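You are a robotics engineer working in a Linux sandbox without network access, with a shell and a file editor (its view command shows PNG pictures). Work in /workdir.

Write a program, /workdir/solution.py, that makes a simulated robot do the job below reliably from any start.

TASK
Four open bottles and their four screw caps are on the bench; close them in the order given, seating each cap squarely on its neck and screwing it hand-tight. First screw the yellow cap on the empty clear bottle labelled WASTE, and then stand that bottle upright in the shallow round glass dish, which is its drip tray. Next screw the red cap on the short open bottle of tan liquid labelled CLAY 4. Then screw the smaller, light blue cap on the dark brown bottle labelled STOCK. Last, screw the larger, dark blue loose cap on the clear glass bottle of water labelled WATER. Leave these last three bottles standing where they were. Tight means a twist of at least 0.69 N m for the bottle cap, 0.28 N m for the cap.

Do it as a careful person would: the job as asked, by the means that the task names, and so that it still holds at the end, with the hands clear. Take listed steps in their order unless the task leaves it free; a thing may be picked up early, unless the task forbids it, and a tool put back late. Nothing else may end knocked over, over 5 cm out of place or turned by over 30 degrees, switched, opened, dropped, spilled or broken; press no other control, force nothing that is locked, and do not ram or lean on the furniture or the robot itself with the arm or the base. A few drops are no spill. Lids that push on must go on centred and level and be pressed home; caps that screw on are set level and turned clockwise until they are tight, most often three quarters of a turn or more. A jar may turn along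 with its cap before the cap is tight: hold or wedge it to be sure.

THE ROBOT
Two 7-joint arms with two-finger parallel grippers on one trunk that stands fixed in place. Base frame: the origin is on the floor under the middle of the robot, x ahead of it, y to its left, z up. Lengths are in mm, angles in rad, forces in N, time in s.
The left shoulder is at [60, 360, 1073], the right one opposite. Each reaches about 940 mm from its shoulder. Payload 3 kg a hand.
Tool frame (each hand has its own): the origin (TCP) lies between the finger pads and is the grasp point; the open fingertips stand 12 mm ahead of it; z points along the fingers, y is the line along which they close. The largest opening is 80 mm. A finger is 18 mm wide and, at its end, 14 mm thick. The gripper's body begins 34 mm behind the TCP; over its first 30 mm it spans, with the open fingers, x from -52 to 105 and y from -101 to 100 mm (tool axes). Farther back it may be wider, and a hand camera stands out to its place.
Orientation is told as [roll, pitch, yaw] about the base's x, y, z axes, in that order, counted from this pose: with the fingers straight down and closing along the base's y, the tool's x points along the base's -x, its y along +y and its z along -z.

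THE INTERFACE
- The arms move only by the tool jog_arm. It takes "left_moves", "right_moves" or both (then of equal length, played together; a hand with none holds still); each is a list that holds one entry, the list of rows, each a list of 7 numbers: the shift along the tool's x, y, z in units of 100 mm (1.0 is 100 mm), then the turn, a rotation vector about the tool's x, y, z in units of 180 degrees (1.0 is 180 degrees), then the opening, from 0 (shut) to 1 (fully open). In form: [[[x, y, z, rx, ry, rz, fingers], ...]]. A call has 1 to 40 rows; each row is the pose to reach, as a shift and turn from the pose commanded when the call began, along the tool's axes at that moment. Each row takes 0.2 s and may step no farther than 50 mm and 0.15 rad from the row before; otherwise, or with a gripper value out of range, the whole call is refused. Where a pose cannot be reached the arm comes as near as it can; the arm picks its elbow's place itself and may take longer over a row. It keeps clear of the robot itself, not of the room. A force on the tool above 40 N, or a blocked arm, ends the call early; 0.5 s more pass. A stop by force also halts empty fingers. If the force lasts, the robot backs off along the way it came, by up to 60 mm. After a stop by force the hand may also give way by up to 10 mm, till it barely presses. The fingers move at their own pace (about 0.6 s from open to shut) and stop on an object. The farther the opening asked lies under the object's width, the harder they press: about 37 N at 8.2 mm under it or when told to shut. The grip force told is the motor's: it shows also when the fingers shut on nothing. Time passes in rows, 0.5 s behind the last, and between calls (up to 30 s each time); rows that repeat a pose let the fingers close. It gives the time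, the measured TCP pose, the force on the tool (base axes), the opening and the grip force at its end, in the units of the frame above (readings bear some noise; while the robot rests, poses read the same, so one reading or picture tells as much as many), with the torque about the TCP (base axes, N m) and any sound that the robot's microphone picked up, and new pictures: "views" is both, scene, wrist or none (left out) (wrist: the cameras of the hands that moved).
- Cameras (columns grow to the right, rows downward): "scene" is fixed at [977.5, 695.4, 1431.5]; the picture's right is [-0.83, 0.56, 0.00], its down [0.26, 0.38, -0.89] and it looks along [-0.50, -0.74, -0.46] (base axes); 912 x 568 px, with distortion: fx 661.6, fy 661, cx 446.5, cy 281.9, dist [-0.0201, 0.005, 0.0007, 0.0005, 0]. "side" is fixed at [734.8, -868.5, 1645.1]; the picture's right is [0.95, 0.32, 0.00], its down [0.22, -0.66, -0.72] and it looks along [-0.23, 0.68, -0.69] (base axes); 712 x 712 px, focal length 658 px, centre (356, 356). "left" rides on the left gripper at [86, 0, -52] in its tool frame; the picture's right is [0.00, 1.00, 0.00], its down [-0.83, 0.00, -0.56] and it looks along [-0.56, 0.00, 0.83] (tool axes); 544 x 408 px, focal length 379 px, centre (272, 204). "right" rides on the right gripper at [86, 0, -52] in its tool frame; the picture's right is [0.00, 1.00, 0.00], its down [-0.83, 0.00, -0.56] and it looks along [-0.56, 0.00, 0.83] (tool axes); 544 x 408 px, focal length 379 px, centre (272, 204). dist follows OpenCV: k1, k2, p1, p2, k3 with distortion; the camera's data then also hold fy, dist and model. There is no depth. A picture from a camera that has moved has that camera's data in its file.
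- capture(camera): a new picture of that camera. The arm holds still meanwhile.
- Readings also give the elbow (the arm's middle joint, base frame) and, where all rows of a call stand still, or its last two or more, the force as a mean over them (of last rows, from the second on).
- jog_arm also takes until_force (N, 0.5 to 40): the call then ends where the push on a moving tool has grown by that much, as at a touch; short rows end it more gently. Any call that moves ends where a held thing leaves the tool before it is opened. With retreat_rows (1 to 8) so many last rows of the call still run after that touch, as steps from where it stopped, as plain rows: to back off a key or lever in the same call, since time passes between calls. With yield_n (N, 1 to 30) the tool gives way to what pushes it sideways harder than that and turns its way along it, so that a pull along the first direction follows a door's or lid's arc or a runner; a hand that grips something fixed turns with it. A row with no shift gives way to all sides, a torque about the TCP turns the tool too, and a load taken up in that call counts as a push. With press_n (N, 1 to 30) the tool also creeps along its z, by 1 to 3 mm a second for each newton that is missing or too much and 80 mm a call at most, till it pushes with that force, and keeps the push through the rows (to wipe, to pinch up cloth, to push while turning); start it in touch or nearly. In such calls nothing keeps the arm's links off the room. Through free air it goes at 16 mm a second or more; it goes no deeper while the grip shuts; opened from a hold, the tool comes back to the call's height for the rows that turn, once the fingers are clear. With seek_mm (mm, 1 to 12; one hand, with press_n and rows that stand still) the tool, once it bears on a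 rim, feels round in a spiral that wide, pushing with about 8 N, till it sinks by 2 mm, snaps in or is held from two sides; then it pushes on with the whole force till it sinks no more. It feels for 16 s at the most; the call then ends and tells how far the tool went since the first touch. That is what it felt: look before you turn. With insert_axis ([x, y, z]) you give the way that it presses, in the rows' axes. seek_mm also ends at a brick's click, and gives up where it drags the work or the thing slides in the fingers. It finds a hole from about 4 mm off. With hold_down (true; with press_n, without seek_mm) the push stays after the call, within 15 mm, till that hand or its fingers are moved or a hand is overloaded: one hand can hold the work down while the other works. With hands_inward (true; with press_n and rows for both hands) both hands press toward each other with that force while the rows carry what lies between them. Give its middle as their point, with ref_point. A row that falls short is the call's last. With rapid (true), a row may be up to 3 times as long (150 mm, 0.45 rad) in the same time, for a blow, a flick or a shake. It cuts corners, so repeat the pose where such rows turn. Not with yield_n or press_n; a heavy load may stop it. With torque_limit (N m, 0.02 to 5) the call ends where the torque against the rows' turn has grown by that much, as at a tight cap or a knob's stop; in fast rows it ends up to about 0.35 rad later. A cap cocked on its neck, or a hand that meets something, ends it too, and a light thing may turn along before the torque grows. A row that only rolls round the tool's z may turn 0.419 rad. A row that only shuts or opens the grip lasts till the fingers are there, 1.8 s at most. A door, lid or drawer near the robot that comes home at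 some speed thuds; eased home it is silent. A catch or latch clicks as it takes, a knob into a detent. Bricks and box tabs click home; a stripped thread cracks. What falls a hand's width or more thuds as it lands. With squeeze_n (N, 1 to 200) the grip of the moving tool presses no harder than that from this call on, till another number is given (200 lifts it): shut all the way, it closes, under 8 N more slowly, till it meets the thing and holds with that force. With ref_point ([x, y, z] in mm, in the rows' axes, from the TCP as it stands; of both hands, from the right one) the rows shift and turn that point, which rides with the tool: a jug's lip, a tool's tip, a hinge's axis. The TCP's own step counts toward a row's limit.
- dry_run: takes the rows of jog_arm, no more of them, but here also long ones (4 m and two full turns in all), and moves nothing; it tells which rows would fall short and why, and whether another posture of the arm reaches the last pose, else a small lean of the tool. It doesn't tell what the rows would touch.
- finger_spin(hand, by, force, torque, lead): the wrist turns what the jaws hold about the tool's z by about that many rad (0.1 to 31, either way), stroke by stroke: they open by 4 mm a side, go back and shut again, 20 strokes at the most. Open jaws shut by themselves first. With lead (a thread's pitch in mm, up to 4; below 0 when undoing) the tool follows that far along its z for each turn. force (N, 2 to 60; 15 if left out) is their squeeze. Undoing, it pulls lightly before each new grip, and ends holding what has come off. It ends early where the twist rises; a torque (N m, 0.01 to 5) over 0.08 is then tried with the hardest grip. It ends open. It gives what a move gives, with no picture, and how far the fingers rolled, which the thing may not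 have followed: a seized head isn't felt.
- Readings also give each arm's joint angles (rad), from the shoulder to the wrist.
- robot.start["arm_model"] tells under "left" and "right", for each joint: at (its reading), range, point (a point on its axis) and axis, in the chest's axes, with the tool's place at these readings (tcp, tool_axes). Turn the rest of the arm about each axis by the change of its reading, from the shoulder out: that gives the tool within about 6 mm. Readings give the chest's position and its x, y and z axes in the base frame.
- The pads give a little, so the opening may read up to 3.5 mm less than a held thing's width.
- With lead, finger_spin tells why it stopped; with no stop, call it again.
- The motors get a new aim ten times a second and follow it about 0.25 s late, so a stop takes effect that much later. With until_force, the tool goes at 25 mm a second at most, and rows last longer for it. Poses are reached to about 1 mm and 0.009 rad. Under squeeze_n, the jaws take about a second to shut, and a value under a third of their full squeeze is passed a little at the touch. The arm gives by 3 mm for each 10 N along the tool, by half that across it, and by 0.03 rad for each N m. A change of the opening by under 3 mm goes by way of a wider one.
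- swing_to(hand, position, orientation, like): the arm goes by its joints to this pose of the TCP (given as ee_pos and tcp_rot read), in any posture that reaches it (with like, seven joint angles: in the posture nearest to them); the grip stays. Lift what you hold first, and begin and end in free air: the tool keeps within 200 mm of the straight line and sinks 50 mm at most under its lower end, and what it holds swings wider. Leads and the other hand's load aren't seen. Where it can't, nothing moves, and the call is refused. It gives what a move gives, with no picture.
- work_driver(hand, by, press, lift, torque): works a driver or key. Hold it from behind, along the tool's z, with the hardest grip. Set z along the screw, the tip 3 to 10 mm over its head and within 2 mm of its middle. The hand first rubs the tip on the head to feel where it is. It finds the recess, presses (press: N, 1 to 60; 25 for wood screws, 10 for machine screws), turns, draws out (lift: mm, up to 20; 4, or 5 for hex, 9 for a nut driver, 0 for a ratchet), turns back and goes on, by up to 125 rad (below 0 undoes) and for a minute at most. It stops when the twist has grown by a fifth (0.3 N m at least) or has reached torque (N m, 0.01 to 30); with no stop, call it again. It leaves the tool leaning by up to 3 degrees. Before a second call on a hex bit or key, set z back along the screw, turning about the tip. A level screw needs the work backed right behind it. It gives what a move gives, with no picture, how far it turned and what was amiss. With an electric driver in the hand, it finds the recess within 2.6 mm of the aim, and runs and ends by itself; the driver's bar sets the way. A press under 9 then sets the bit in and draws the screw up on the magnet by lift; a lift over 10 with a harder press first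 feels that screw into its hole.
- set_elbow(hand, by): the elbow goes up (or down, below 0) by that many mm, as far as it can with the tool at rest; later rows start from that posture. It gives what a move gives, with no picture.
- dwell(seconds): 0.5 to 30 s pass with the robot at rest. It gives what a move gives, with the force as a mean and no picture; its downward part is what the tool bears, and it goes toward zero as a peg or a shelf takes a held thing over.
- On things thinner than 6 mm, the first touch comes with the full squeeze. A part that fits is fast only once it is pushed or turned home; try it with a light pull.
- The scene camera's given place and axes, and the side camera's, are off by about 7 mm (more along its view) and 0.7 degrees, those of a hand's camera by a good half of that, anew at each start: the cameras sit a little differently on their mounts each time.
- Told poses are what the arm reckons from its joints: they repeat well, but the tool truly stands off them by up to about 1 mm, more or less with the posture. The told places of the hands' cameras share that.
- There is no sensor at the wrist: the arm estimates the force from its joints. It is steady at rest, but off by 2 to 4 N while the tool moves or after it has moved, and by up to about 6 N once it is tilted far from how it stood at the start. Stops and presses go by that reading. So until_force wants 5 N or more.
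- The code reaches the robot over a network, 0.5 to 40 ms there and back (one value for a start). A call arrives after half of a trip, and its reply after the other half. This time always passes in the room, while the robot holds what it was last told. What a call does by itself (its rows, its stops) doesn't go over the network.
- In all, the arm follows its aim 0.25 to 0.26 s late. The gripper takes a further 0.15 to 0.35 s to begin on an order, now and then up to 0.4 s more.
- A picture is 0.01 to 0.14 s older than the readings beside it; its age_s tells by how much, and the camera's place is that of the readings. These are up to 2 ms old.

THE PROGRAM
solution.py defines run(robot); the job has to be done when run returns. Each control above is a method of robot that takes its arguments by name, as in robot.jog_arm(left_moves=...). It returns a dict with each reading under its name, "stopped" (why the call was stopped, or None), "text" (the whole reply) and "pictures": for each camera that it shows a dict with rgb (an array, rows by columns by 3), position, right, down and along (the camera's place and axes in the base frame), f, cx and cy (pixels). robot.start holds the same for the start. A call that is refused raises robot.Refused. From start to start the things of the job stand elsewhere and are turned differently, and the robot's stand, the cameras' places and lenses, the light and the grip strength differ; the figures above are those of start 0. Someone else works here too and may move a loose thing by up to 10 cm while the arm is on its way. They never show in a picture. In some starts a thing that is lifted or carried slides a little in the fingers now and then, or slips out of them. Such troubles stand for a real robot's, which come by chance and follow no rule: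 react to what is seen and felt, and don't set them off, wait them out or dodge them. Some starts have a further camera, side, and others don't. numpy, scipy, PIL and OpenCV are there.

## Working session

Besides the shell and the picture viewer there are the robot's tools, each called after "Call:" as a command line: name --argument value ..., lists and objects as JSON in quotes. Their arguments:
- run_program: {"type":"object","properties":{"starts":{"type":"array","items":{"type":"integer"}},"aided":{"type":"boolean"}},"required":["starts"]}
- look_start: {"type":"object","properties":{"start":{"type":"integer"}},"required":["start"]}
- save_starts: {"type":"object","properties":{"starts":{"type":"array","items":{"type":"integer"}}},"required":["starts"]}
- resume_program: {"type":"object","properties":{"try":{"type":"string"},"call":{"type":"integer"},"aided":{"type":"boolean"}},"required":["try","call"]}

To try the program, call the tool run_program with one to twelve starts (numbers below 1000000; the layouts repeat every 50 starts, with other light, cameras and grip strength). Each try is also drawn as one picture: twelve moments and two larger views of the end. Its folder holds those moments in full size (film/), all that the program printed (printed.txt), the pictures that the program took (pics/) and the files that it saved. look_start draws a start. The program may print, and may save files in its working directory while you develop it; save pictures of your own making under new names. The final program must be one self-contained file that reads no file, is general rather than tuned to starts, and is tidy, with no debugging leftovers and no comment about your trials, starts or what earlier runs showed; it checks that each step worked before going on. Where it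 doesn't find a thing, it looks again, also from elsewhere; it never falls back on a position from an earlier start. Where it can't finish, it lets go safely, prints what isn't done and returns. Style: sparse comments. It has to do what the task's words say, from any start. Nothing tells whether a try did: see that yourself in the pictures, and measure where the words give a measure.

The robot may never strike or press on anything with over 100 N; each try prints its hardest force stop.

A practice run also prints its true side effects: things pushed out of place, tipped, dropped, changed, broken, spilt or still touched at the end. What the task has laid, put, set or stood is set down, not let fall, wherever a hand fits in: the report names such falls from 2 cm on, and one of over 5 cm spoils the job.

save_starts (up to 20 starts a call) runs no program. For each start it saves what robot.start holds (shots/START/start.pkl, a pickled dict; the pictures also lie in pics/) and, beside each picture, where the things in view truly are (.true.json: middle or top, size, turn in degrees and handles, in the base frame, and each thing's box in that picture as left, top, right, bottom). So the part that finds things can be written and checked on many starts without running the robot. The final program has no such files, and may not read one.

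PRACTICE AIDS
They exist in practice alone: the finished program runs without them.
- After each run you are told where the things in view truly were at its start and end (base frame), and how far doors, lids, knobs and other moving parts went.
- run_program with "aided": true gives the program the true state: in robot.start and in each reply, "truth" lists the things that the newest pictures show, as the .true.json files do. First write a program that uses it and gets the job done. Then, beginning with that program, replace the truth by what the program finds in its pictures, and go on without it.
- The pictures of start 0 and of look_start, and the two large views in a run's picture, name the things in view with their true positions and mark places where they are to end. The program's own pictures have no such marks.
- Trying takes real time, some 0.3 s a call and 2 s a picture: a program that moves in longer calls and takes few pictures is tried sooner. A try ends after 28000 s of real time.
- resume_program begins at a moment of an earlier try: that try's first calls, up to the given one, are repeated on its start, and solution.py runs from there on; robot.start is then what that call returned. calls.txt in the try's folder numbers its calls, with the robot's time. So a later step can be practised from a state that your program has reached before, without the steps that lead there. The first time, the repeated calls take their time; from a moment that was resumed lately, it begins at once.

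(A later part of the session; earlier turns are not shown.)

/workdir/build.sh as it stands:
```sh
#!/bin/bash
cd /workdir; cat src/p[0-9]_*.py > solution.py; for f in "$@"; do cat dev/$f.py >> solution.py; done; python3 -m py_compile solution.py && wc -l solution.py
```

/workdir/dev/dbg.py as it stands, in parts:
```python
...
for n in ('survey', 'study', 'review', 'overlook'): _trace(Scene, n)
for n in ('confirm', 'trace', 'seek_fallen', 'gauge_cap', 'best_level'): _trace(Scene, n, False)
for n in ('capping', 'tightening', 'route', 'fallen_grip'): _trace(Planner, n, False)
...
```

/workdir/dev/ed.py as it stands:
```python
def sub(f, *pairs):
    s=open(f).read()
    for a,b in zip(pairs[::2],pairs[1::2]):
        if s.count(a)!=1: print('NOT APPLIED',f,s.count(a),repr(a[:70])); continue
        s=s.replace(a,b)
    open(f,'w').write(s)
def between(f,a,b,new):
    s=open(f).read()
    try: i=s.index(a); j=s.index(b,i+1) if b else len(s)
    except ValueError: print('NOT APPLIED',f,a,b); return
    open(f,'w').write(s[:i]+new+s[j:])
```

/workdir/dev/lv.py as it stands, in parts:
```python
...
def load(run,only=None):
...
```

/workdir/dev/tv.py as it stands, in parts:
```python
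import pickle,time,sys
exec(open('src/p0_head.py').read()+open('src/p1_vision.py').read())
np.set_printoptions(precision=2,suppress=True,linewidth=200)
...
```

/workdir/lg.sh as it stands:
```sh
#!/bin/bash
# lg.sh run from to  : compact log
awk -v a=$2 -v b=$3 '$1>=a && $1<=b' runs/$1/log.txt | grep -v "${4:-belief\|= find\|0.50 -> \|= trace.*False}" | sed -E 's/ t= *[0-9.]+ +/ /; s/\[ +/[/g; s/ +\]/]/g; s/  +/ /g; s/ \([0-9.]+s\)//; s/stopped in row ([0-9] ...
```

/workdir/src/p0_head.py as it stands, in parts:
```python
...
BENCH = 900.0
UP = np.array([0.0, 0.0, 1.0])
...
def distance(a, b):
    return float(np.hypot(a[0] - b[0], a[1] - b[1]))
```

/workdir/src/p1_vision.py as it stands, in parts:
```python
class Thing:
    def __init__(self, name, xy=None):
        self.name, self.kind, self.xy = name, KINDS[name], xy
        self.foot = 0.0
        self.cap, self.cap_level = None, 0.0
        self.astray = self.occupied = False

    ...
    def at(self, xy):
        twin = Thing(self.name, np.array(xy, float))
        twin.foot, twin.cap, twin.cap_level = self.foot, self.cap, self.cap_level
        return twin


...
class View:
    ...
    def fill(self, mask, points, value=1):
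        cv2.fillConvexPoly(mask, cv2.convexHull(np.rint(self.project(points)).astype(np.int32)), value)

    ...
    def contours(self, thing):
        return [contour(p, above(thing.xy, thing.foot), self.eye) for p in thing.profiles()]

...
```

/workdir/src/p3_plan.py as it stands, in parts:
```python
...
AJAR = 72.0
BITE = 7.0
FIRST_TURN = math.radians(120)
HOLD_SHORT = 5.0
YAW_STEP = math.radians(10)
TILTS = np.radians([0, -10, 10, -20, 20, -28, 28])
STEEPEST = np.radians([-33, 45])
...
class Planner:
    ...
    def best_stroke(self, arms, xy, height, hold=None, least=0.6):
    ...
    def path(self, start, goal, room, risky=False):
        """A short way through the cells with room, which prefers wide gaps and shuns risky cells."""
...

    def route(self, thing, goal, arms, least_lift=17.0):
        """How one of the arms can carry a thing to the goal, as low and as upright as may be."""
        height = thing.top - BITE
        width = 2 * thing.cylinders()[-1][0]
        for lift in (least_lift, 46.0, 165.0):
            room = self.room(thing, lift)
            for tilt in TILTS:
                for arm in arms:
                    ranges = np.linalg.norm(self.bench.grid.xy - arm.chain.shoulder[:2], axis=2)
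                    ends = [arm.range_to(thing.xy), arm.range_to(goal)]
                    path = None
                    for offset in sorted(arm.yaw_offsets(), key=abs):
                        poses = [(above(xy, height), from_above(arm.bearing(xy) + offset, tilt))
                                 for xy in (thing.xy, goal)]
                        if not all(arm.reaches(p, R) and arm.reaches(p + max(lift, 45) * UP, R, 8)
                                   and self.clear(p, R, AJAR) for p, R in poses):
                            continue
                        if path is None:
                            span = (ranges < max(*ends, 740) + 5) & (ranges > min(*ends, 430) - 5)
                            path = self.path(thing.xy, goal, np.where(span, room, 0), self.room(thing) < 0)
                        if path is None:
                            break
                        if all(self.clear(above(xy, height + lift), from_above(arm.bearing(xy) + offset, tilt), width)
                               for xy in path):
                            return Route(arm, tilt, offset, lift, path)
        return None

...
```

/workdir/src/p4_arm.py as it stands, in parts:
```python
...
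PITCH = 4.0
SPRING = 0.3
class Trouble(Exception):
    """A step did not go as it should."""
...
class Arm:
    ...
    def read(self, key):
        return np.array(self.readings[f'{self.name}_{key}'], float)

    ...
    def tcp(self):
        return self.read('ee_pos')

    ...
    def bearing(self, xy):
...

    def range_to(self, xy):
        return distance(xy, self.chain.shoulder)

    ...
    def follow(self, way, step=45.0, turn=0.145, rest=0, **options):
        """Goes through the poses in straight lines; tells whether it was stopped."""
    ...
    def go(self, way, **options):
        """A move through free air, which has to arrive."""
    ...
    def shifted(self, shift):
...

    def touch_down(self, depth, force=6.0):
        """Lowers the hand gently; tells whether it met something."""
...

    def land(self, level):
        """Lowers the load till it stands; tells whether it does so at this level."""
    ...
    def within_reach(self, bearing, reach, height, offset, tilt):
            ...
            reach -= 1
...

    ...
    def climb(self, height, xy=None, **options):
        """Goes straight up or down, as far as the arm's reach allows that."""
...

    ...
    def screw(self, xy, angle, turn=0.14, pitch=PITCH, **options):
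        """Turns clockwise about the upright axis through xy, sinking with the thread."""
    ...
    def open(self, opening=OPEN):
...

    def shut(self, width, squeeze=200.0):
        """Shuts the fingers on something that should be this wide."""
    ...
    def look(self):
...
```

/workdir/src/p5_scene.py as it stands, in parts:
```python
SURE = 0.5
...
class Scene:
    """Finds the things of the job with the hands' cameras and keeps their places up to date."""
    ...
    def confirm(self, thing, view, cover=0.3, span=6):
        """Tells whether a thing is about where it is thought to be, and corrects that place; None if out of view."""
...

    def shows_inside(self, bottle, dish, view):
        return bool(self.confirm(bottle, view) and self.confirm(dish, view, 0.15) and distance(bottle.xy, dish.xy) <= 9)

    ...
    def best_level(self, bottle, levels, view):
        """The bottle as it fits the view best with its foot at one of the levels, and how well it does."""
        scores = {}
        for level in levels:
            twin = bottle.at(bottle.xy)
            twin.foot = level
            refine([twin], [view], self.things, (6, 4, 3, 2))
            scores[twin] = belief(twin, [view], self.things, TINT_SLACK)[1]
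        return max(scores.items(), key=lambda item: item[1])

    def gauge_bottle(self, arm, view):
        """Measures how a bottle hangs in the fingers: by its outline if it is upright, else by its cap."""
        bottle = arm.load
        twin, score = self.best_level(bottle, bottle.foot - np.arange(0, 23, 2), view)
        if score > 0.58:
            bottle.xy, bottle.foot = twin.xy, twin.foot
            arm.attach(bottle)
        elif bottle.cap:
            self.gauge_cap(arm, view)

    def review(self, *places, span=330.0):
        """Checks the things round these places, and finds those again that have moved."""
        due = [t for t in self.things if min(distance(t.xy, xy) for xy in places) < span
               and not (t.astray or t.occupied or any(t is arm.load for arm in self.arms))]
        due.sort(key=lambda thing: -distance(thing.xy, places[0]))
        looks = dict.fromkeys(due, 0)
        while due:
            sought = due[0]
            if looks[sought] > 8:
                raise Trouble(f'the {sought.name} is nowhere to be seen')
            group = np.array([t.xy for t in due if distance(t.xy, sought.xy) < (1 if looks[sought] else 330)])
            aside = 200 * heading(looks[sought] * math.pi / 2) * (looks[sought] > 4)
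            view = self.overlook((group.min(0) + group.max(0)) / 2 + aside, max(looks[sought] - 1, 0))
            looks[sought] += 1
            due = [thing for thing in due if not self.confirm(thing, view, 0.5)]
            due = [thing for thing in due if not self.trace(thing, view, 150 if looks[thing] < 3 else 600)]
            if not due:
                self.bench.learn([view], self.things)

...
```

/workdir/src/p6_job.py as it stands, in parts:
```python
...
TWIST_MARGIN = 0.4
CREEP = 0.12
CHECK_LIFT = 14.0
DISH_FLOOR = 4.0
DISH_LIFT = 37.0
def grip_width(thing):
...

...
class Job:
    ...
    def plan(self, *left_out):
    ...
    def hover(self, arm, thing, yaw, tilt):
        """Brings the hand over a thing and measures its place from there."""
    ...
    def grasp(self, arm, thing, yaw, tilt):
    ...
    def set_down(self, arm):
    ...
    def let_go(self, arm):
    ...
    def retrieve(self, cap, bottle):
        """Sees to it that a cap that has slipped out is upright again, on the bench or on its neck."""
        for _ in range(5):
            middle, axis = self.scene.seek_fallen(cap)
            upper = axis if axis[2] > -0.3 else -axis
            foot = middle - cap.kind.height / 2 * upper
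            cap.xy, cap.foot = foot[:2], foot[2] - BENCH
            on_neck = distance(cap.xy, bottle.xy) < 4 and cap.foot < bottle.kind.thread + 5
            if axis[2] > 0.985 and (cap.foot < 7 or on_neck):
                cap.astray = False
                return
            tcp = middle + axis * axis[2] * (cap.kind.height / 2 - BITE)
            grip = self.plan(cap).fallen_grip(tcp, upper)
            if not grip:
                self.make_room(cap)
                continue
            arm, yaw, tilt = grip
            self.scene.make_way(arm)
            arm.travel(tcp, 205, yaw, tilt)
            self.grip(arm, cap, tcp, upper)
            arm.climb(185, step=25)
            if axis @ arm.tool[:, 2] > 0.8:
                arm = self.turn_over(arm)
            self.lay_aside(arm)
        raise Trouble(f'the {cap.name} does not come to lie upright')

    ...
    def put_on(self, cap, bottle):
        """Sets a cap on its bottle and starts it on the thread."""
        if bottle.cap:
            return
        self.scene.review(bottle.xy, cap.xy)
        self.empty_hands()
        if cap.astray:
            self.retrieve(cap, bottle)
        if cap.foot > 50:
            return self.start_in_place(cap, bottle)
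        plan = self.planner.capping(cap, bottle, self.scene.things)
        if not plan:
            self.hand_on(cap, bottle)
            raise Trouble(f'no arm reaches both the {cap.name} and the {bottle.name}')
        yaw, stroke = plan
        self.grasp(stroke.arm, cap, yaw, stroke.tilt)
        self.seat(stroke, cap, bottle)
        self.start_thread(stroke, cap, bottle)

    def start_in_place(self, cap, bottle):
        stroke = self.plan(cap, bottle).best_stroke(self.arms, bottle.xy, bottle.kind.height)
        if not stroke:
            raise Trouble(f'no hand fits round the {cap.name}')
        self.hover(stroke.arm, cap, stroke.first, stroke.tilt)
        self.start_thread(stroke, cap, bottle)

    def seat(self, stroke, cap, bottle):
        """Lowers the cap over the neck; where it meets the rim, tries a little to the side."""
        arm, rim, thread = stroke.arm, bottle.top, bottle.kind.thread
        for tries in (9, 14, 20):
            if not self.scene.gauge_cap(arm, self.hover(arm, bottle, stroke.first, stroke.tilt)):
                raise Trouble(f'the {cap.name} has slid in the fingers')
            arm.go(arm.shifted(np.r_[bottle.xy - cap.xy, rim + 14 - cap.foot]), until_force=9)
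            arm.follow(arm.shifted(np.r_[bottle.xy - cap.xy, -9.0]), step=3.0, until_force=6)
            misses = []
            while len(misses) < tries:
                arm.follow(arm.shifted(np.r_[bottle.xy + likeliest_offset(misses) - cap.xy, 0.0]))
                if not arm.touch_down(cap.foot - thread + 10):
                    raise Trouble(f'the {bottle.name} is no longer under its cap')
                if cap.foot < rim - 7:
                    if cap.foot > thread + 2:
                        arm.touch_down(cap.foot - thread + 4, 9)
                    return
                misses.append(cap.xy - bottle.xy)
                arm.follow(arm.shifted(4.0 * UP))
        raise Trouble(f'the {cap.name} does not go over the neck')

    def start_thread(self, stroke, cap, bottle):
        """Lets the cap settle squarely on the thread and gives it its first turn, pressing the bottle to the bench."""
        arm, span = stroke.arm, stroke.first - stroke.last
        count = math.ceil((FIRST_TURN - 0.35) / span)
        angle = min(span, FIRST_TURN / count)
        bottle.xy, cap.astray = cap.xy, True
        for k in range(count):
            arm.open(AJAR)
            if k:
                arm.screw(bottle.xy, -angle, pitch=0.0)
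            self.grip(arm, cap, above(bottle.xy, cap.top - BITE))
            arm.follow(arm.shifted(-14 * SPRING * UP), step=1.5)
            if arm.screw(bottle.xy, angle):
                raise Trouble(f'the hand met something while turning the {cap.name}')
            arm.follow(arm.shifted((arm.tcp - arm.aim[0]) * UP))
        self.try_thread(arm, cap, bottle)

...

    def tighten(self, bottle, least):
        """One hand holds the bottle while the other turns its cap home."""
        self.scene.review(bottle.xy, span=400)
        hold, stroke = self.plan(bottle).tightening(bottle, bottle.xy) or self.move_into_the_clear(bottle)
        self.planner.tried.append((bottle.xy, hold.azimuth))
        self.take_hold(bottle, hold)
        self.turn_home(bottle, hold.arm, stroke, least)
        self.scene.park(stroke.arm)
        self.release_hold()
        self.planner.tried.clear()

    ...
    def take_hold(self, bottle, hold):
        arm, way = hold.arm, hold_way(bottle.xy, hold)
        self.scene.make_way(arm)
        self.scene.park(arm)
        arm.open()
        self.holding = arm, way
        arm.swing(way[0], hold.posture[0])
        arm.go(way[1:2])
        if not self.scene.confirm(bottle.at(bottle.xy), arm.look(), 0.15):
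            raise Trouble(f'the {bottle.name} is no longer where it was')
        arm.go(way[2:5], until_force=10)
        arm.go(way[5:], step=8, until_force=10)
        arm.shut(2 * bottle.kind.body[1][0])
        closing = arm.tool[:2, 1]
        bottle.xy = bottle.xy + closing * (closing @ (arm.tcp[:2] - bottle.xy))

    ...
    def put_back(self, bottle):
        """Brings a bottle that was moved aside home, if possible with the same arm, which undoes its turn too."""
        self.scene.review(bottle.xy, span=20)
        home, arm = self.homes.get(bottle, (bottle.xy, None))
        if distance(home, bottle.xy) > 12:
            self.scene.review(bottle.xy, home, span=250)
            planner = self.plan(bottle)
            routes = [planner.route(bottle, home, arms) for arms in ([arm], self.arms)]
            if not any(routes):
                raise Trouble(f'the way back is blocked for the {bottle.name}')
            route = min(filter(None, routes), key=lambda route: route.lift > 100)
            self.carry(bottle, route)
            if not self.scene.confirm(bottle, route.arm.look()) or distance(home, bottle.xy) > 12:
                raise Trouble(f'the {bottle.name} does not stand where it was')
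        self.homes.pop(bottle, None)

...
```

```bash
cd /workdir && W=175 ./lg.sh 018_start77 396 437 | sed -E 's/q3=[-0-9.]+ //; s/ q=.*//' ; W=175 ./lg.sh 018_start77 470 520 | sed -E 's/q3=[-0-9.]+ //; s/ q=.*//' | grep -A22 "turn_home"
```

```text
396 l 12 {'torque_limit': 0.35} p=[699.6 -88.3 1038.2] r=[-0.7 -19.6 -104.5] F=[5.2 5. -0.4] M=[0.09 0.51 -0.01] w=56.1 g=41.6 | other F=[-7.8 -2.6 3.4] M=[-0.12 -0.16 
397 l 1 p=[700.2 -87.7 1038.] r=[-1. -19.8 -104.3] F=[1.5 0.2 -2.1] M=[-0.24 0.07 -0.01] w=72.0 g=0.1 | other F=[-3.7 -0.3 0.9] M=[-0.16 0.27 -0.38]
398 l 5 p=[697.5 -91. 1037.6] r=[-0.4 -20.1 -64.9] F=[2.8 0.5 -1.7] M=[-0.16 0.2 -0.17] w=72.0 g=0.1 | other F=[-3.3 -0.3 0.8] M=[-0.01 0.13 -0.32]
399 l 1 {'squeeze_n': 200.0} p=[700.8 -88.4 1038.8] r=[0.1 -19.9 -65.1] F=[8.9 3.1 0.6] M=[-0.24 0. -0.14] w=55.9 g=41.5 | other F=[-9.6 -1.9 2.4] M=[0.19 -0.56 -0.14] 
400 l 4 p=[700.8 -88.4 1038.8] r=[0.1 -19.9 -65.1] F=[8.7 3.7 0.6] M=[-0.28 -0.09 -0.08] w=55.9 g=42.1 | other F=[-9.1 -2.4 2.5] M=[0.1 -0.45 -0.2]
401 l 12 {'torque_limit': 0.35} p=[698.5 -88.9 1038.3] r=[-0.6 -19.7 -104.7] F=[7.3 2.6 2.1] M=[0.23 0.59 -0.22] w=55.9 g=41.5 | other F=[-9.7 -3.3 3.4] M=[-0.08 -0.1 -
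402 l 1 p=[699. -88.5 1038.] r=[-0.9 -19.9 -104.5] F=[2.3 -2.3 -1.2] M=[0.07 0.22 -0.18] w=71.8 g=0.1 | other F=[-3.9 -0.8 1.3] M=[-0.27 0.23 -0.33]
403 l 5 p=[697.9 -92.4 1037.] r=[-0.2 -19.8 -65.2] F=[4.2 0.2 -1.6] M=[-0.16 0.14 -0.33] w=72.0 g=0.6 | other F=[-4.1 0.2 0.7] M=[-0.13 0.11 -0.25]
404 l 1 {'squeeze_n': 200.0} p=[700.7 -89.1 1038.2] r=[0.1 -19.8 -65.1] F=[9.3 4.5 0.5] M=[-0.14 -0.01 -0.21] w=55.4 g=41.7 | other F=[-10.8 -2.8 3.] M=[0.17 -0.25 -0.4
405 l 4 p=[700.8 -89.3 1038.2] r=[0.2 -19.9 -65.1] F=[9.6 4.1 1.1] M=[0. 0.1 -0.11] w=55.4 g=41.7 | other F=[-10.5 -2. 3.] M=[-0.08 -0.29 -0.42]
406 l 12 {'torque_limit': 0.35} p=[698.3 -90.1 1037.6] r=[-0.5 -19.8 -104.8] F=[6. 3.2 1.1] M=[0.19 0.53 -0.06] w=55.4 g=41.7 | other F=[-8.7 -2.7 4.1] M=[-0.18 -0.18 -
407 l 1 p=[699.1 -89.1 1037.5] r=[-0.8 -20.2 -104.6] F=[0.9 -0.7 -2.9] M=[-0.24 0.1 -0.1] w=71.5 g=0.1 | other F=[-3.5 -0.9 1.] M=[-0.32 0.25 -0.22]
408 l 5 p=[697.4 -93.4 1036.6] r=[-0.2 -20.1 -65.4] F=[4.2 -0.4 -1.1] M=[-0.04 0.09 -0.23] w=71.8 g=0.8 | other F=[-3.5 0.7 0.] M=[-0.12 0.36 -0.25]
409 l 1 {'squeeze_n': 200.0} p=[700.8 -90.4 1038.] r=[0.2 -19.9 -65.2] F=[10.7 5. 1.6] M=[-0.2 0.03 -0.28] w=54.1 g=42.0 | other F=[-9.7 -3.6 3.8] M=[-0.11 -0.07 -0.25]
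410 l 4 p=[700.8 -90.4 1038.] r=[0.2 -19.9 -65.2] F=[11. 4.7 2.] M=[-0.13 -0.01 -0.26] w=54.1 g=41.8 | other F=[-10.4 -3.8 3.6] M=[0.04 -0.18 -0.24]
411 l 12 {'torque_limit': 0.35} p=[697.7 -90.5 1037.1] r=[-0.3 -19.8 -104.9] F=[7.4 5.6 3.3] M=[0.07 0.31 -0.03] w=54.1 g=41.6 | other F=[-9.7 -3.7 4.1] M=[-0.1 -0.16 -
412 l 1 p=[698.8 -89.8 1037.] r=[-0.8 -20.2 -104.7] F=[1.1 1.7 -0.4] M=[-0.29 0.02 -0.07] w=72.0 g=0.0 | other F=[-3.4 -0.1 0.9] M=[-0.16 0.21 -0.37]
413 l 5 p=[696.2 -93.7 1035.9] r=[-0.4 -20. -65.4] F=[4.1 1.9 -1.8] M=[-0.33 -0.03 -0.24] w=72.2 g=1.1 | other F=[-4.2 -0.3 0.3] M=[-0.16 0.1 -0.32]
414 l 1 {'squeeze_n': 200.0} p=[700. -90.2 1037.3] r=[0.2 -19.9 -65.3] F=[12.3 3.5 -1.] M=[-0.25 -0.07 -0.35] w=53.6 g=42.0 | other F=[-10.7 -2.7 2.7] M=[-0.01 -0.6 -0.
415 l 4 p=[700. -90.2 1037.3] r=[0.2 -19.9 -65.3] F=[12.2 3.4 -0.5] M=[-0.23 -0.11 -0.31] w=53.6 g=41.5 | other F=[-10.8 -2.9 2.7] M=[-0.05 -0.59 -0.34]
416 l 12 {'torque_limit': 0.35} p=[696.9 -90.8 1036.4] r=[-0.4 -19.3 -105.] F=[8.7 3. 0.5] M=[0.54 0.19 -0.17] w=53.6 g=42.1 | other F=[-10.5 -2.9 3.6] M=[-0.25 -0.19 -
417 l 1 p=[697.7 -90.5 1036.4] r=[-0.7 -19.5 -104.8] F=[1.2 -0.7 -0.2] M=[-0.04 -0.04 -0.2] w=71.8 g=0.0 | other F=[-4.9 0. 0.4] M=[-0.05 0.35 -0.33]
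418 l 5 p=[697.3 -94.2 1035.1] r=[0.1 -20. -65.4] F=[4.4 0.9 -1.9] M=[-0.24 -0.13 -0.21] w=72.0 g=1.8 | other F=[-5.2 -0.1 -0.9] M=[0.05 -0.07 -0.18]
419 l 1 {'squeeze_n': 200.0} p=[701.2 -91.6 1036.6] r=[0.4 -19.9 -65.6] F=[10.9 2.8 -1.4] M=[-0.13 -0.25 -0.23] w=54.5 g=41.9 | other F=[-12.2 -2.6 3.6] M=[-0.05 -0.3 -
420 l 4 p=[701.2 -91.6 1036.6] r=[0.3 -19.9 -65.6] F=[11. 2.8 -1.4] M=[-0.11 -0.26 -0.28] w=54.5 g=42.0 | other F=[-12.3 -2.8 3.6] M=[-0.08 -0.32 -0.16]
421 l 12 {'torque_limit': 0.35} p=[696.8 -92.9 1035.9] r=[-0.2 -19.4 -104.4] F=[10.7 3.1 -1.1] M=[0.19 0.51 0.17] w=54.5 g=42.0 | other F=[-11.5 -2.4 2.4] M=[0.14 -0.34
422 l 1 p=[698.2 -92.3 1035.9] r=[-0.7 -19.5 -103.5] F=[2. -0.5 -1.4] M=[-0.13 0.11 -0.14] w=71.5 g=0.0 | other F=[-3.1 0. -0.2] M=[-0.04 0.22 -0.39]
423 l 5 p=[698. -96.4 1035.8] r=[0.1 -20.1 -66.] F=[7.9 -5. -2.1] M=[-0.21 -0.02 -0.44] w=72.0 g=1.7 | other F=[-7.2 3.6 0.6] M=[-0.47 -0.52 -0.16]
424 l 1 {'squeeze_n': 200.0} p=[701.1 -94.1 1037.1] r=[0.2 -19.9 -65.8] F=[14.7 -2.6 -0.8] M=[-0.28 -0.16 -0.33] w=52.4 g=41.3 | other F=[-15.8 3.3 3.2] M=[-0.44 -0.6 -
425 l 4 p=[701.1 -94.2 1037.1] r=[0.2 -20. -65.8] F=[15.6 -3.8 -1.3] M=[-0.26 -0.08 -0.32] w=52.4 g=41.4 | other F=[-14.2 2.1 2.2] M=[-0.3 -0.73 -0.31]
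426 l 3 p=[700.5 -94.2 1037.1] r=[0.2 -20.2 -67.6] F=[17.9 -4.4 -1.1] M=[-0.14 0.11 -0.03] w=52.4 g=41.0 | other F=[-16.6 3.6 3.] M=[-0.23 -0.93 -0.65]
427 l 3 p=[700.4 -94.6 1037.] r=[0.2 -20. -69.4] F=[16.1 -4.2 0.3] M=[-0.02 0.13 0.02] w=52.4 g=42.0 | other F=[-16.6 3.2 2.7] M=[-0.31 -0.78 -0.77]
428 l 3 p=[699.6 -95. 1036.7] r=[0.2 -19.9 -72.3] F=[16. -4.7 -0.7] M=[-0.11 0.19 0.18] w=52.4 g=41.4 | other F=[-16.2 3.3 1.3] M=[-0.35 -0.68 -0.73]
429 l 3 p=[699.3 -95.1 1036.7] r=[0.1 -20.1 -74.6] F=[15.4 -5.2 0.1] M=[-0.1 0.35 0.45] w=52.4 g=41.3 | other F=[-16.9 4.4 2.3] M=[-0.43 -0.61 -1.21]
430 l 3 p=[698.7 -95.3 1037.1] r=[0.2 -20.1 -76.8] F=[16.3 -6. -0.2] M=[-0.06 0.31 0.55] w=52.4 g=41.8 | other F=[-17.6 3.6 3.1] M=[-0.55 -0.83 -1.02]
431 l 3 p=[698.4 -95.5 1036.9] r=[0.2 -20. -79.1] F=[15.9 -4.6 -1.6] M=[-0.15 0.05 0.66] w=52.4 g=41.5 | other F=[-17.3 4.1 3.3] M=[-0.42 -0.61 -1.08]
432 l 3 p=[697.3 -95.8 1036.7] r=[0.3 -20. -82.9] F=[14.8 -6.5 1.] M=[-0.07 0.3 0.17] w=51.3 g=36.6 | other F=[-14.7 4.2 3.] M=[-0.57 -0.58 -0.74]
433 l 3 p=[697.1 -96.7 1036.6] r=[0.1 -20.1 -85.4] F=[13. -6.4 1.3] M=[-0.23 0.14 0.26] w=50.1 g=39.9 | other F=[-13.4 5.1 2.9] M=[-0.56 -0.58 -0.79]
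434 l 3 p=[696.8 -96.6 1036.6] r=[0. -20.1 -87.5] F=[12.7 -7.4 1.3] M=[0.04 0.11 0.32] w=49.5 g=37.1 | other F=[-13.6 4.8 3.] M=[-0.67 -0.51 -0.83]
435 l 3 p=[696.2 -97. 1037.] r=[0.1 -20. -90.1] F=[12.3 -8.9 2.2] M=[0.05 0.18 0.43] w=48.8 g=34.1 | other F=[-13.4 5.5 2.4] M=[-0.7 -0.5 -0.87]
436 l 3 p=[695.5 -97.6 1037.1] r=[0.1 -19.9 -92.6] F=[13.6 -9.3 3.1] M=[0.11 0.25 0.49] w=48.1 g=39.7 | other F=[-13.6 6.1 3.1] M=[-0.66 -0.5 -0.89]
437 l 3 p=[695.2 -97.6 1037.4] r=[0.2 -20. -95.2] F=[12.5 -9.5 1.5] M=[-0.06 0.3 0.64] w=47.6 g=37.1 | other F=[-11.6 7. 1.7] M=[-0.53 -0.65 -0.89]
474 >> turn_home WATER bottle@[699.82 -89.94]^0.0 right Stroke(left tilt -28 -75..-115) 0.69
475 l 16 p=[700. -90.2 1100.4] r=[-0.2 -27.9 -75.1] F=[1.8 -1.1 0.9] M=[-0.03 -0.03 -0.05] w=71.8 g=0.0 | other F=[-2.1 -0.1 -1.4] M=[-0.14 -0.03 -0.19]
476 l 2 uf9 p=[700.4 -90.4 1037.4] r=[-0.2 -27.9 -75.] F=[2.1 0.1 1.9] M=[0.07 0.13 -0.04] w=71.8 g=0.0 | other F=[-1.7 -0.8 -1.7] M=[-0.14 -0.06 -0.16]
477 l 1 {'squeeze_n': 200.0} p=[699.5 -89.9 1037.5] r=[-0.2 -27.9 -75.] F=[2.5 0. 1.] M=[-0.01 0.17 -0.07] w=54.1 g=41.6 | other F=[-2.3 -1.4 -1.6] M=[-0.13 0. -0.17] q
478 l 4 p=[699.5 -89.9 1037.5] r=[-0.2 -27.9 -75.] F=[2.5 0. 1.1] M=[0.01 0.16 -0.08] w=54.1 g=41.7 | other F=[-2.2 -1.4 -1.7] M=[-0.11 -0.02 -0.14]
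479 l 12 {'torque_limit': 0.35} p=[700. -89.8 1037.5] r=[-0.3 -27.9 -76.4] F=[2.1 0. -0.2] M=[-0.26 0.18 -0.32] w=54.1 g=41.5 | other F=[-1.5 -0.7 -2.7] M=[0.06 -0.33 -
480 l 3 p=[700.4 -89.6 1037.5] r=[-0.3 -27.9 -77.6] F=[2. -0.5 -0.9] M=[-0.2 0.02 0.31] w=54.1 g=41.5 | other F=[-2.6 1.2 -2.2] M=[-0.01 -0.25 -0.96]
481 l 3 p=[700.5 -89.6 1037.5] r=[-0.3 -28. -78.9] F=[2.3 -0.9 0.6] M=[-0.12 0.1 0.88] w=54.1 g=42.0 | other F=[-2.6 0.7 -0.8] M=[-0.27 -0.09 -1.37]
482 l 3 p=[700. -90.5 1037.6] r=[-0.4 -28. -82.] F=[1.6 -0.5 1.1] M=[-0.07 0.21 0.74] w=54.1 g=41.8 | other F=[-1.1 0.8 -0.9] M=[-0.41 0.04 -1.29]
482 TIGHT [-0.13 0.59 1.08 0.97]
483 l 1 p=[700. -90.1 1037.6] r=[-0.4 -28. -83.5] F=[3.3 0.5 0.9] M=[-0.05 0.24 -0.17] w=72.0 g=0.0 | other F=[-2.3 -0.1 -2.4] M=[-0.09 0.05 -0.16]
483 >> let_go left
484 l 2 p=[700. -89.6 1085.2] r=[0. -27.6 -83.6] F=[2.4 -0.3 0.1] M=[-0.03 0.1 -0.2] w=72.0 g=0.1 | other F=[-2.4 0.3 -2.2] M=[-0.23 0.04 -0.25]
485 l 16 p=[473.1 456.5 1290.5] r=[-0.1 -0.4 14.] F=[1.3 0. -0.7] M=[0.06 0.01 -0.06] w=72.0 g=0.0 | other F=[-2.2 -1.8 -0.9] M=[-0.18 0.01 -0.15]
486 l 1 p=[478.8 457.5 1290.3] r=[0.1 0.3 12.8] F=[-0.3 1.1 -2.2] M=[-0.24 -0.08 -0.11] w=72.0 g=0.1 | other F=[-3.1 -1.3 -0.7] M=[-0.24 0.13 -0.26]
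486 >> release_hold 
487 r 1 p=[696.4 -93.4 957.8] r=[139.5 90. 1.4] F=[-2.2 0.1 -1.3] M=[-0.24 0.11 -0.37] w=80.0 g=0.1 | other F=[-0.7 1.5 -2.4] M=[-0.29 -0.1 -0.09]
488 r 6 p=[657.1 -129.1 958.4] r=[147.4 90. 9.2] F=[-2.1 -0.7 -2.1] M=[-0.26 0.05 -0.23] w=80.0 g=0.1 | other F=[-0.8 1.6 -2.2] M=[-0.23 -0.11 -0.03]
489 r 1 p=[657.3 -129.3 957.4] r=[154.6 90. 17.5] F=[-1.6 -1.6 -2.4] M=[-0.14 0.09 -0.07] w=80.0 g=0.0 | other F=[-0.9 1.4 -2.2] M=[-0.16 -0.2 0.]
490 r 11 p=[632.5 -151.1 1199.9] r=[128.8 90. -8.3] F=[-2.8 -0.8 -2.4] M=[0.01 -0.05 -0.28] w=80.0 g=0.1 | other F=[-1. 1. -1.] M=[-0.17 -0.15 -0.01]
491 swi r 0 p=[336.9 -689.3 1290.1] r=[0.2 -0.2 -50.] F=[1.6 1.8 1.5] M=[-0.24 0.19 0.19] w=80.0 g=0.1 | other F=[-1.2 -0.5 -0.7] M=[0.02 -0.34 -0.05]
491 >> put_back WATER bottle@[699.82 -89.94]^0.0
491 >> review [699.82 -89.94]
```

```bash
cd /workdir && W=165 ./lg.sh 018_start77 370 396 | sed -E 's/q3=[-0-9.]+ //; s/ q=.*//' | tail -32; cat > dev/drift.py <<'E'
import re,sys,glob,numpy as np
for f in sorted(sum((glob.glob(f'runs/{a}_*/log.txt') for a in sys.argv[1:]),[])):
    o=f[5:17];on=False
    for l in open(f):
        if '>> turn_home' in l: on=True;F=[];W=[];hd=re.search(r'tilt (\S+) (\S+)\.\.(\S+)\)',l).groups();n=0
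        elif on and ('TIGHT' in l or 'TROUBLE' in l):
            on=False;o+=f" | t{hd[0]} n{n} F{max(F or [0]):.0f} w{min(W or [0]):.0f}"
        elif on and 'jog' in l:
            n+='squeeze' in l
            F.append(np.linalg.norm(np.array(re.search(r'F=\[([^]]*)\]',l).group(1).split(),float)[:2]));W.append(float(re.search(r'w=(\S+)',l).group(1)))
    print(o)
E
python3 dev/drift.py 016 018
```

```text
373 = best_level WATER bottle@[700.58 -90.1]^19.4 [19.4 17.4 15.4 13.4 11.4 9.4 7.4 5.4 3.4 1.4 -0.6 -2.6] view373 -> (WATER bottle@[701.64 -89.47]^1.4, 0.54) 
373 = gauge_cap right view373 -> False 
374 r 1 p=[699.3 -90.3 1057.9] r=[0. -0.2 22.9] F=[4.8 1.7 8.5] M=[-0.54 -0.07 -0.02] w=52.0 g=40.7 q3=0.1
374 >> set_down right
375 r 6 uf6.0 p=[697.9 -90.3 1057.8] r=[0.3 0. 22.8] F=[2.8 1.4 -1.] M=[-0.31 0.24 -0.03] w=52.0 g=40.9 ['TOUCH 4]
375 >> let_go right
376 r 1 p=[696.8 -89.5 1058.1] r=[0.7 0.3 23.4] F=[1.2 2.7 1.4] M=[-0.38 0.18 -0.04] w=72.0 g=0.1 q3=0.1
377 r 2 p=[697.5 -89.5 1085.] r=[0. 0.5 23.4] F=[1.6 1.6 1.1] M=[-0.29 0.13 -0.08] w=72.0 g=0.0 q3=0.1
377 >> take_hold WATER bottle@[699.13 -89.01]^0.0 Hold(right az 59 h 58.0 so 58 q [-0.41 0.64 0.69 2. 2.06 0.91 0.3])
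378 r 19 p=[340.6 -690. 1293.] r=[-0.5 0.4 -49.5] F=[-0.1 1.3 1.3] M=[-0.26 0.05 -0.01] w=72.0 g=0.0 q3=-0.4
379 r 1 p=[338.7 -688.9 1289.4] r=[0.2 0.1 -50.1] F=[1.2 2.3 1.4] M=[-0.34 0.3 0.03] w=72.0 g=0.0 q3=-0.4
380 r 1 p=[338.3 -688.9 1289.7] r=[0.2 0. -50.1] F=[1.5 2.2 1.5] M=[-0.3 0.16 0.] w=79.8 g=0.1 q3=-0.4
381 swi r 0 p=[652.7 -166.4 1200.2] r=[7.5 90. -113.5] F=[-2.4 0. -1.6] M=[-0.06 0.23 -0.32] w=79.8 g=0.1 | other F=[0.1 0. 0.] M=[-0.06 0.03 -0.08]
382 r 2 p=[652.5 -165.8 1119.4] r=[97.6 89.9 -23.4] F=[-3.5 -0.8 -1.8] M=[-0.08 -0.02 -0.44] w=79.8 g=0.2 | other F=[0.7 0.3 0.] M=[-0.11 -0.03 -0.02]
383 r 2 view p=[652.5 -165.6 1119.6] r=[30.3 89.9 -90.7] F=[-2.2 -0.8 -2.7] M=[-0.09 0.02 -0.36] w=79.8 g=0.2 | other F=[0.9 0.1 0.] M=[-0.08 0.06 -0.05]
383 TRUE water bottle (706.0, -86.0, 970.0) 5.0 0 [900.0, 1040.0]
383 TRUE bottle cap (706.0, -86.0, 1033.0) -121.0 0 [1020.0, 1046.0]
383 = confirm WATER bottle@[699.13 -89.01]^0.0 view383 0.15 -> True WATER bottle@[706.14 -85.75]^0.0
384 r 5 uf10 p=[668.8 -137.7 957.4] r=[42.2 89.9 -78.7] F=[-2.8 -0.7 -2.3] M=[-0.16 0.15 -0.3] w=79.8 g=0.0 | other F=[0.8 -0.1 -1.1] M=[-0.01 0.06 -0.06]
385 r 7 uf10 p=[696.5 -92.9 957.7] r=[31. 89.9 -90.] F=[-2.6 -1.8 -1.9] M=[-0.19 -0.08 -0.26] w=79.8 g=0.1 | other F=[0.7 -0.3 -1.3] M=[-0.04 0.07 -0.2]
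386 r 1 {'squeeze_n': 200.0} p=[696.5 -93.2 957.9] r=[23.2 89.9 -98.2] F=[-3. -0.8 -2.2] M=[-0.07 0.08 -0.4] w=68.5 g=42.0 | other F=[0.9 -0.3 -1.1] M=[0.01 0
386 >> turn_home WATER bottle@[699.08 -88.98]^0.0 right Stroke(left tilt -20 -65..-105) 0.69
387 l 15 p=[698.3 -89.9 1101.5] r=[0. -20.1 -65.2] F=[0.9 2.1 0.] M=[-0.22 0.03 -0.2] w=72.0 g=0.0 | other F=[-4.5 -1. -2.3] M=[-0.13 0.08 -0.59]
388 l 2 uf9 p=[698.2 -88.9 1037.8] r=[-0.1 -20. -65.1] F=[1.9 -1.6 -0.6] M=[-0.01 0.07 0.02] w=72.0 g=0.1 | other F=[-3.5 -0.8 -1.9] M=[-0.25 0.07 -0.48]
389 l 1 {'squeeze_n': 200.0} p=[700.6 -86.8 1039.1] r=[0.2 -20. -65.2] F=[8.1 1.8 -2.7] M=[-0.26 0.04 -0.11] w=56.1 g=42.1 | other F=[-8.7 -2.8 1.5] M=[-0.07 
390 l 4 p=[700.7 -86.8 1039.1] r=[0.2 -20. -65.2] F=[8.2 1.8 -1.5] M=[-0.32 0.17 -0.13] w=56.1 g=42.0 | other F=[-8.8 -3.6 1.5] M=[-0.13 -0.29 -0.4]
391 l 12 {'torque_limit': 0.35} p=[700.4 -87.7 1038.5] r=[-0.6 -19.6 -104.6] F=[3.4 3.5 -1.4] M=[0. 0.19 0.03] w=56.1 g=42.3 | other F=[-7.1 -3.3 0.3] M=[-0.1
392 l 1 p=[700.5 -87.3 1038.5] r=[-0.7 -19.7 -104.5] F=[-0.3 -1.2 -2.3] M=[0.02 -0.05 -0.09] w=72.0 g=0.0 | other F=[-4. -0.9 0.4] M=[-0.29 0.28 -0.28]
393 l 5 p=[698.1 -90. 1037.5] r=[-0.3 -20. -64.9] F=[0.2 -0.1 -1.3] M=[-0.04 -0.05 -0.07] w=72.0 g=0.1 | other F=[-3.6 -1.4 -0.4] M=[-0.11 0.18 -0.38]
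394 l 1 {'squeeze_n': 200.0} p=[700.7 -87.3 1038.9] r=[0. -20. -65.] F=[7.6 3.4 0.8] M=[0.03 0.05 -0.3] w=56.1 g=41.5 | other F=[-7.7 -2.2 2.8] M=[-0.04 -0.18
395 l 4 p=[700.7 -87.4 1038.9] r=[0.1 -20. -65.] F=[6.8 3.3 -1.] M=[-0.09 0.07 -0.17] w=56.1 g=41.9 | other F=[-7.8 -2.3 2.7] M=[0.02 -0.32 -0.2]
396 l 12 {'torque_limit': 0.35} p=[699.6 -88.3 1038.2] r=[-0.7 -19.6 -104.5] F=[5.2 5. -0.4] M=[0.09 0.51 -0.01] w=56.1 g=41.6 | other F=[-7.8 -2.6 3.4] M=[-0
016_start25/
016_start26/
016_start29/
016_start50/
016_start52/
016_start56/ | t-10 n10 F4 w0 | t-10 n6 F4 w0
016_start58/
016_start60/
016_start61/
016_start62/
016_start63/
016_start78/ | t10 n3 F4 w54
018_start128 | t0 n3 F3 w55
018_start64/ | t0 n4 F4 w55 | t-10 n7 F3 w54 | t0 n4 F3 w46 | t0 n3 F5 w54
018_start65/ | t0 n2 F2 w54
018_start66/ | t0 n3 F3 w54 | t-10 n4 F4 w54 | t-20 n9 F4 w45 | t0 n3 F4 w54
018_start67/ | t0 n3 F4 w54
018_start68/ | t0 n3 F3 w54 | t10 n3 F4 w54 | t-20 n8 F7 w46 | t0 n3 F2 w54
018_start69/ | t0 n3 F4 w54 | t-10 n7 F5 w54 | t0 n4 F3 w45 | t0 n3 F4 w54
018_start70/ | t0 n3 F4 w54 | t10 n3 F6 w54 | t10 n6 F2 w46 | t0 n3 F3 w54
018_start71/ | t0 n3 F3 w55 | t10 n3 F4 w54 | t0 n3 F5 w46 | t0 n3 F5 w54
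018_start72/ | t0 n3 F5 w54 | t10 n3 F6 w54 | t0 n4 F5 w45 | t0 n3 F5 w54
018_start73/ | t0 n3 F5 w55 | t10 n3 F5 w54 | t0 n3 F5 w45 | t0 n3 F3 w53
018_start77/ | t0 n3 F4 w54 | t10 n3 F5 w54 | t0 n4 F3 w46 | t-20 n9 F19 w37 | t-28 n1 F2 w54
```

```bash
cd /workdir && python3 - <<'E'
exec(open('dev/ed.py').read())
f='src/p6_job.py'
sub(f,"CREEP = 0.12\nCHECK_LIFT = 14.0\n","",
"""                cap.astray = False
                return
""","""                cap.astray = False
                return self.scene.join(cap, bottle) if cap.foot >= 7 else None
""",
"""        if bottle.cap:
            return
        self.scene.review(bottle.xy, cap.xy)""","""        self.scene.review(bottle.xy, cap.xy)""",
"""        if cap.foot > 50:
            return self.start_in_place(cap, bottle)
""","""        if bottle.cap:
            return self.start_anew(bottle)
""",
"""        self.seat(stroke, cap, bottle)
        self.start_thread(stroke, cap, bottle)
""","""        self.seat(stroke, cap, bottle)
        self.start_thread(stroke, bottle)
""",
"""                        arm.touch_down(cap.foot - thread + 4, 9)
                    return
""","""                        arm.touch_down(cap.foot - thread + 4, 9)
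                    return self.scene.join(cap, bottle)
""")
between(f,"    def start_in_place","    def seat",'''    def start_anew(self, bottle):
        stroke = self.plan(bottle).best_stroke(self.arms, bottle.xy, bottle.kind.height)
        if not stroke:
            raise Trouble(f'no hand fits round the {bottle.cap.name}')
        self.hover(stroke.arm, bottle, stroke.first, stroke.tilt)
        self.start_thread(stroke, bottle)

''')
between(f,"    def start_thread","    def tighten",'''    def start_thread(self, stroke, bottle):
        """Lets the cap settle squarely on the thread and gives it its first turn, pressing the bottle to the bench."""
        arm, span = stroke.arm, stroke.first - stroke.last
        count = math.ceil((FIRST_TURN - 0.35) / span)
        angle = min(span, FIRST_TURN / count)
        for k in range(count):
            arm.open(AJAR)
            if k:
                arm.screw(bottle.xy, -angle, pitch=0.0)
            arm.climb(bottle.top - BITE, bottle.xy, until_force=9)
            arm.shut(grip_width(bottle))
            arm.follow(arm.shifted(-14 * SPRING * UP), step=1.5)
            if arm.screw(bottle.xy, angle):
                raise Trouble(f'the hand met something while turning the {bottle.cap.name}')
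            arm.follow(arm.shifted((arm.tcp - arm.aim[0]) * UP))
        self.let_go(arm)
        bottle.cap_level, bottle.threaded = bottle.kind.thread - PITCH * FIRST_TURN / (2 * math.pi), True

    def lift(self, bottle, route):
        """Takes a bottle by its head and sees that it comes along."""
        arm = route.arm
        self.grasp(arm, bottle, arm.bearing(bottle.xy) + route.offset, route.tilt)
        self.homes.setdefault(bottle, (bottle.xy, arm))
        stood = bottle.foot
        arm.climb(arm.tcp[2] - BENCH + LOW_LIFT, step=8)
        twin, score = self.scene.best_level(bottle, stood + np.linspace(0, LOW_LIFT, 5), arm.look())
        if twin.foot == stood and score > SURE:
            arm.touch_down(LOW_LIFT + 8)
            self.let_go(arm)
            bottle.foot, bottle.threaded = stood, False
            raise Trouble(f'the {bottle.name} did not come along with the hand')

    def carry(self, bottle, route, dish=None):
        """Takes a bottle along a route, low over the bench."""
        arm = route.arm
        self.lift(bottle, route)
        height = arm.tcp[2] - BENCH - bottle.foot + route.lift
        way = [arm.within_reach(arm.bearing(xy), arm.range_to(xy), height, route.offset, route.tilt)
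               for xy in route.path]
        arm.climb(height, step=8)
        arm.go(way, step=15)
        if route.lift > DISH_LIFT:
            arm.climb(height - route.lift + DISH_LIFT, route.path[-1], until_force=9)
        view = arm.look()
        self.scene.gauge_bottle(arm, view)
        if not dish:
            arm.follow(arm.shifted(np.r_[route.path[-1] - bottle.xy, 0.0]), step=5)
            self.set_down(arm)
            if not self.scene.confirm(bottle, arm.look()):
                raise Trouble(f'the {bottle.name} does not stand where it was set down')
            return
        if self.scene.confirm(dish, view, 0.15) is not False:
            arm.follow(arm.shifted(np.r_[dish.xy - bottle.xy, 0.0]), step=5)
            if arm.land(DISH_FLOOR):
                bottle.foot = DISH_FLOOR
                return self.let_go(arm)
        arm.go(way[::-1], step=15)
        arm.climb(height - route.lift + DISH_LIFT, route.path[0], until_force=9)
        raise Trouble('the dish is no longer where it was')

''')
sub(f,"""        self.scene.review(bottle.xy, span=400)
""","""        self.scene.review(bottle.xy, span=400)
        if not bottle.threaded:
            self.start_anew(bottle)
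""","""        if not self.scene.confirm(bottle.at(bottle.xy), arm.look(), 0.15):
""","""        twin = bottle.at(bottle.xy)
        if not self.scene.confirm(twin, arm.look(), 0.15) or distance(twin.xy, bottle.xy) > 6:
""","""            route = min(filter(None, routes), key=lambda route: route.lift > 100)
            self.carry(bottle, route)
            if not self.scene.confirm(bottle, route.arm.look()) or distance(home, bottle.xy) > 12:
""","""            self.carry(bottle, min(filter(None, routes), key=lambda route: route.lift > 100))
            if distance(home, bottle.xy) > 12:
""")
sub('src/p3_plan.py',"least_lift=17.0","least_lift=LOW_LIFT","HOLD_SHORT = 5.0\n","HOLD_SHORT = 5.0\nLOW_LIFT = 17.0\n")
sub('src/p1_vision.py',"self.astray = self.occupied = False","self.astray = self.threaded = self.occupied = False")
sub('src/p5_scene.py',"""               and not (t.astray or t.occupied or any(t is arm.load for arm in self.arms))]
""","""               and not t.occupied and all(t is not arm.load for arm in self.arms)
               and not any(cap.astray and distance(cap.xy, t.xy) < 35 for cap in self.things)]
""","""    def shows_inside(""","""    def join(self, cap, bottle):
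        bottle.xy, bottle.cap, bottle.cap_level = cap.xy, cap, bottle.kind.thread
        self.things.remove(cap)

    def shows_inside(""")
E
cat > dev/th.py <<'E'
import re,glob,numpy as np
D=[]
for f in sorted(glob.glob('runs/01[3-8]_*/log.txt')):
    for l in open(f):
        m=re.search(r'confirm (\S+( 4)? bottle)@\[([^]]*)\].* 0.15 -> (\S+) .*@\[([^]]*)\]',l)
        if m: D.append((round(float(np.linalg.norm(np.array(m[3].split(),float)-np.array(m[5].split(),float))),1),f[5:17],l[:4],m[1],m[4]))
print(len(D),sorted(D)[-14:],[d for d in D if d[-1]!='True'])
E
python3 dev/th.py
```

```text
151 [(2.4, '018_start68/', '218 ', 'CLAY 4 bottle', 'True'), (2.5, '016_start50/', ' 68 ', 'WASTE bottle', 'True'), (2.7, '014_start3/l', '249 ', 'STOCK bottle', 'True'), (2.7, '017_start8/l', ' 68 ', 'WASTE bottle', 'True'), (2.8, '017_start8/l', '442 ', 'WATER bottle', 'True'), (3.0, '016_start50/', '306 ', 'WATER bottle', 'True'), (3.1, '018_start68/', '440 ', 'WATER bottle', 'True'), (3.1, '018_start73/', '362 ', 'STOCK bottle', 'True'), (3.2, '018_start70/', '272 ', 'STOCK bottle', 'True'), (3.4, '018_start70/', '363 ', 'WATER bottle', 'True'), (3.9, '017_start8/l', '174 ', 'CLAY 4 bottle', 'True'), (4.0, '018_start73/', '444 ', 'WATER bottle', 'True'), (7.7, '018_start77/', '383 ', 'WATER bottle', 'True'), (7.9, '017_start12/', '341 ', 'WATER bottle', 'True')] [(0.0, '017_start11/', '356 ', 'WATER bottle', 'False'), (0.0, '017_start11/', '378 ', 'WATER bottle', 'False'), (0.0, '017_start29/', '394 ', 'WATER bottle', 'False'), (0.0, '017_start29/', '413 ', 'WATER bottle', 'False')]
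```

```bash
cd /workdir && python3 - <<'E'
exec(open('dev/ed.py').read())
f='src/p6_job.py'
sub(f,"""                return self.scene.join(cap, bottle) if cap.foot >= 7 else None
""","""                if on_neck:
                    self.scene.join(cap, bottle)
                return
""","and cap.foot < bottle.kind.thread + 5","and abs(cap.foot - bottle.kind.thread) < 5",
"""        twin, score = self.scene.best_level(bottle, stood + np.linspace(0, LOW_LIFT, 5), arm.look())
        if twin.foot == stood and score > SURE:
""","""        if self.scene.left_behind(bottle, stood, arm.look()):
""")
sub('src/p5_scene.py',"    def gauge_bottle(",'''    def left_behind(self, bottle, level, view):
        """Whether a bottle's body still stands at this level, though its head has been lifted."""
        view.fill(view.blocked, view.contours(bottle)[1])
        twin, score = self.best_level(Thing(bottle.name, bottle.xy), np.linspace(level, bottle.foot, 4), view)
        return twin.foot == level and score > SURE

    def gauge_bottle(''')
sub('dev/dbg.py',"'best_level')","'best_level', 'left_behind')")
E
cat > dev/gb5.py <<'E'
exec(open('dev/lv.py').read().split("if __name__")[0])
import re
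for f in sorted(glob.glob('runs/018_*/log.txt')):
    run=f.split('/')[1];o=run
    for l in open(f):
        m=re.search(r'best_level (.* bottle)@.*\(0.00, 14.00\) view(\d+)',l)
        if not m: continue
        n=int(m[2]);name=m[1].split('@')[0]
        V,D=load(run,[n]);v=V[n];b=v.T[name];cap=v.T.pop(v.d['load'])
        b.cap,b.cap_level,b.foot=cap,b.kind.thread-1.3,14
        S=Scene([]);S.things=list(v.T.values())
        bl=S.best_level;R=[]
        S.best_level=lambda *a:(R.append(bl(*a)),R[-1])[1]
        r=S.left_behind(b,0.0,v);o+=f" | {n} {name[:3]} {'LEFT' if r else ''} {R[0][0].foot:.0f} {R[0][1]:.2f}"
    print(o)
E
OMP_NUM_THREADS=1 python3 dev/gb5.py
```

```text
018_start128 | 65 WAS  14 0.76 | 170 CLA LEFT 0 0.88
018_start64 | 62 WAS  14 0.92 | 178 CLA  9 0.69 | 296 STO  14 0.93 | 378 WAT  14 0.68
018_start65 | 65 WAS  5 0.70 | 99 WAS  9 0.75 | 205 CLA LEFT 0 0.88
018_start66 | 64 WAS  14 0.90 | 173 CLA  14 0.77 | 325 STO  14 0.68 | 467 WAT  14 0.91
018_start67 | 61 WAS  5 0.74 | 159 CLA  9 0.62
018_start68 | 76 WAS  14 0.88 | 196 CLA  14 0.86 | 312 STO  14 0.85 | 428 WAT  14 0.86
018_start69 | 57 WAS  14 0.89 | 166 CLA  14 0.83 | 297 STO  14 0.97 | 374 WAT  14 0.84
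018_start70 | 59 WAS  9 0.77 | 158 CLA  14 0.90 | 256 STO  14 0.96 | 349 WAT  9 0.73
018_start71 | 63 WAS  5 0.68 | 159 CLA  14 0.88 | 233 STO  9 0.68 | 262 STO  14 0.98 | 333 WAT LEFT 0 0.69 | 362 WAT  14 0.80
018_start72 | 63 WAS  9 0.73 | 165 CLA  14 0.86 | 298 STO  14 0.96 | 382 WAT  9 0.71
018_start73 | 60 WAS  14 0.84 | 199 CLA  5 0.54 | 310 STO LEFT 0 0.91 | 344 STO  14 0.81 | 417 WAT  14 0.88
018_start77 | 63 WAS  14 0.67 | 172 CLA  14 0.81 | 244 STO  14 0.95 | 358 WAT  14 0.90
```

```bash
cd /workdir && ./build.sh dbg e9
```

```text
1946 solution.py
```

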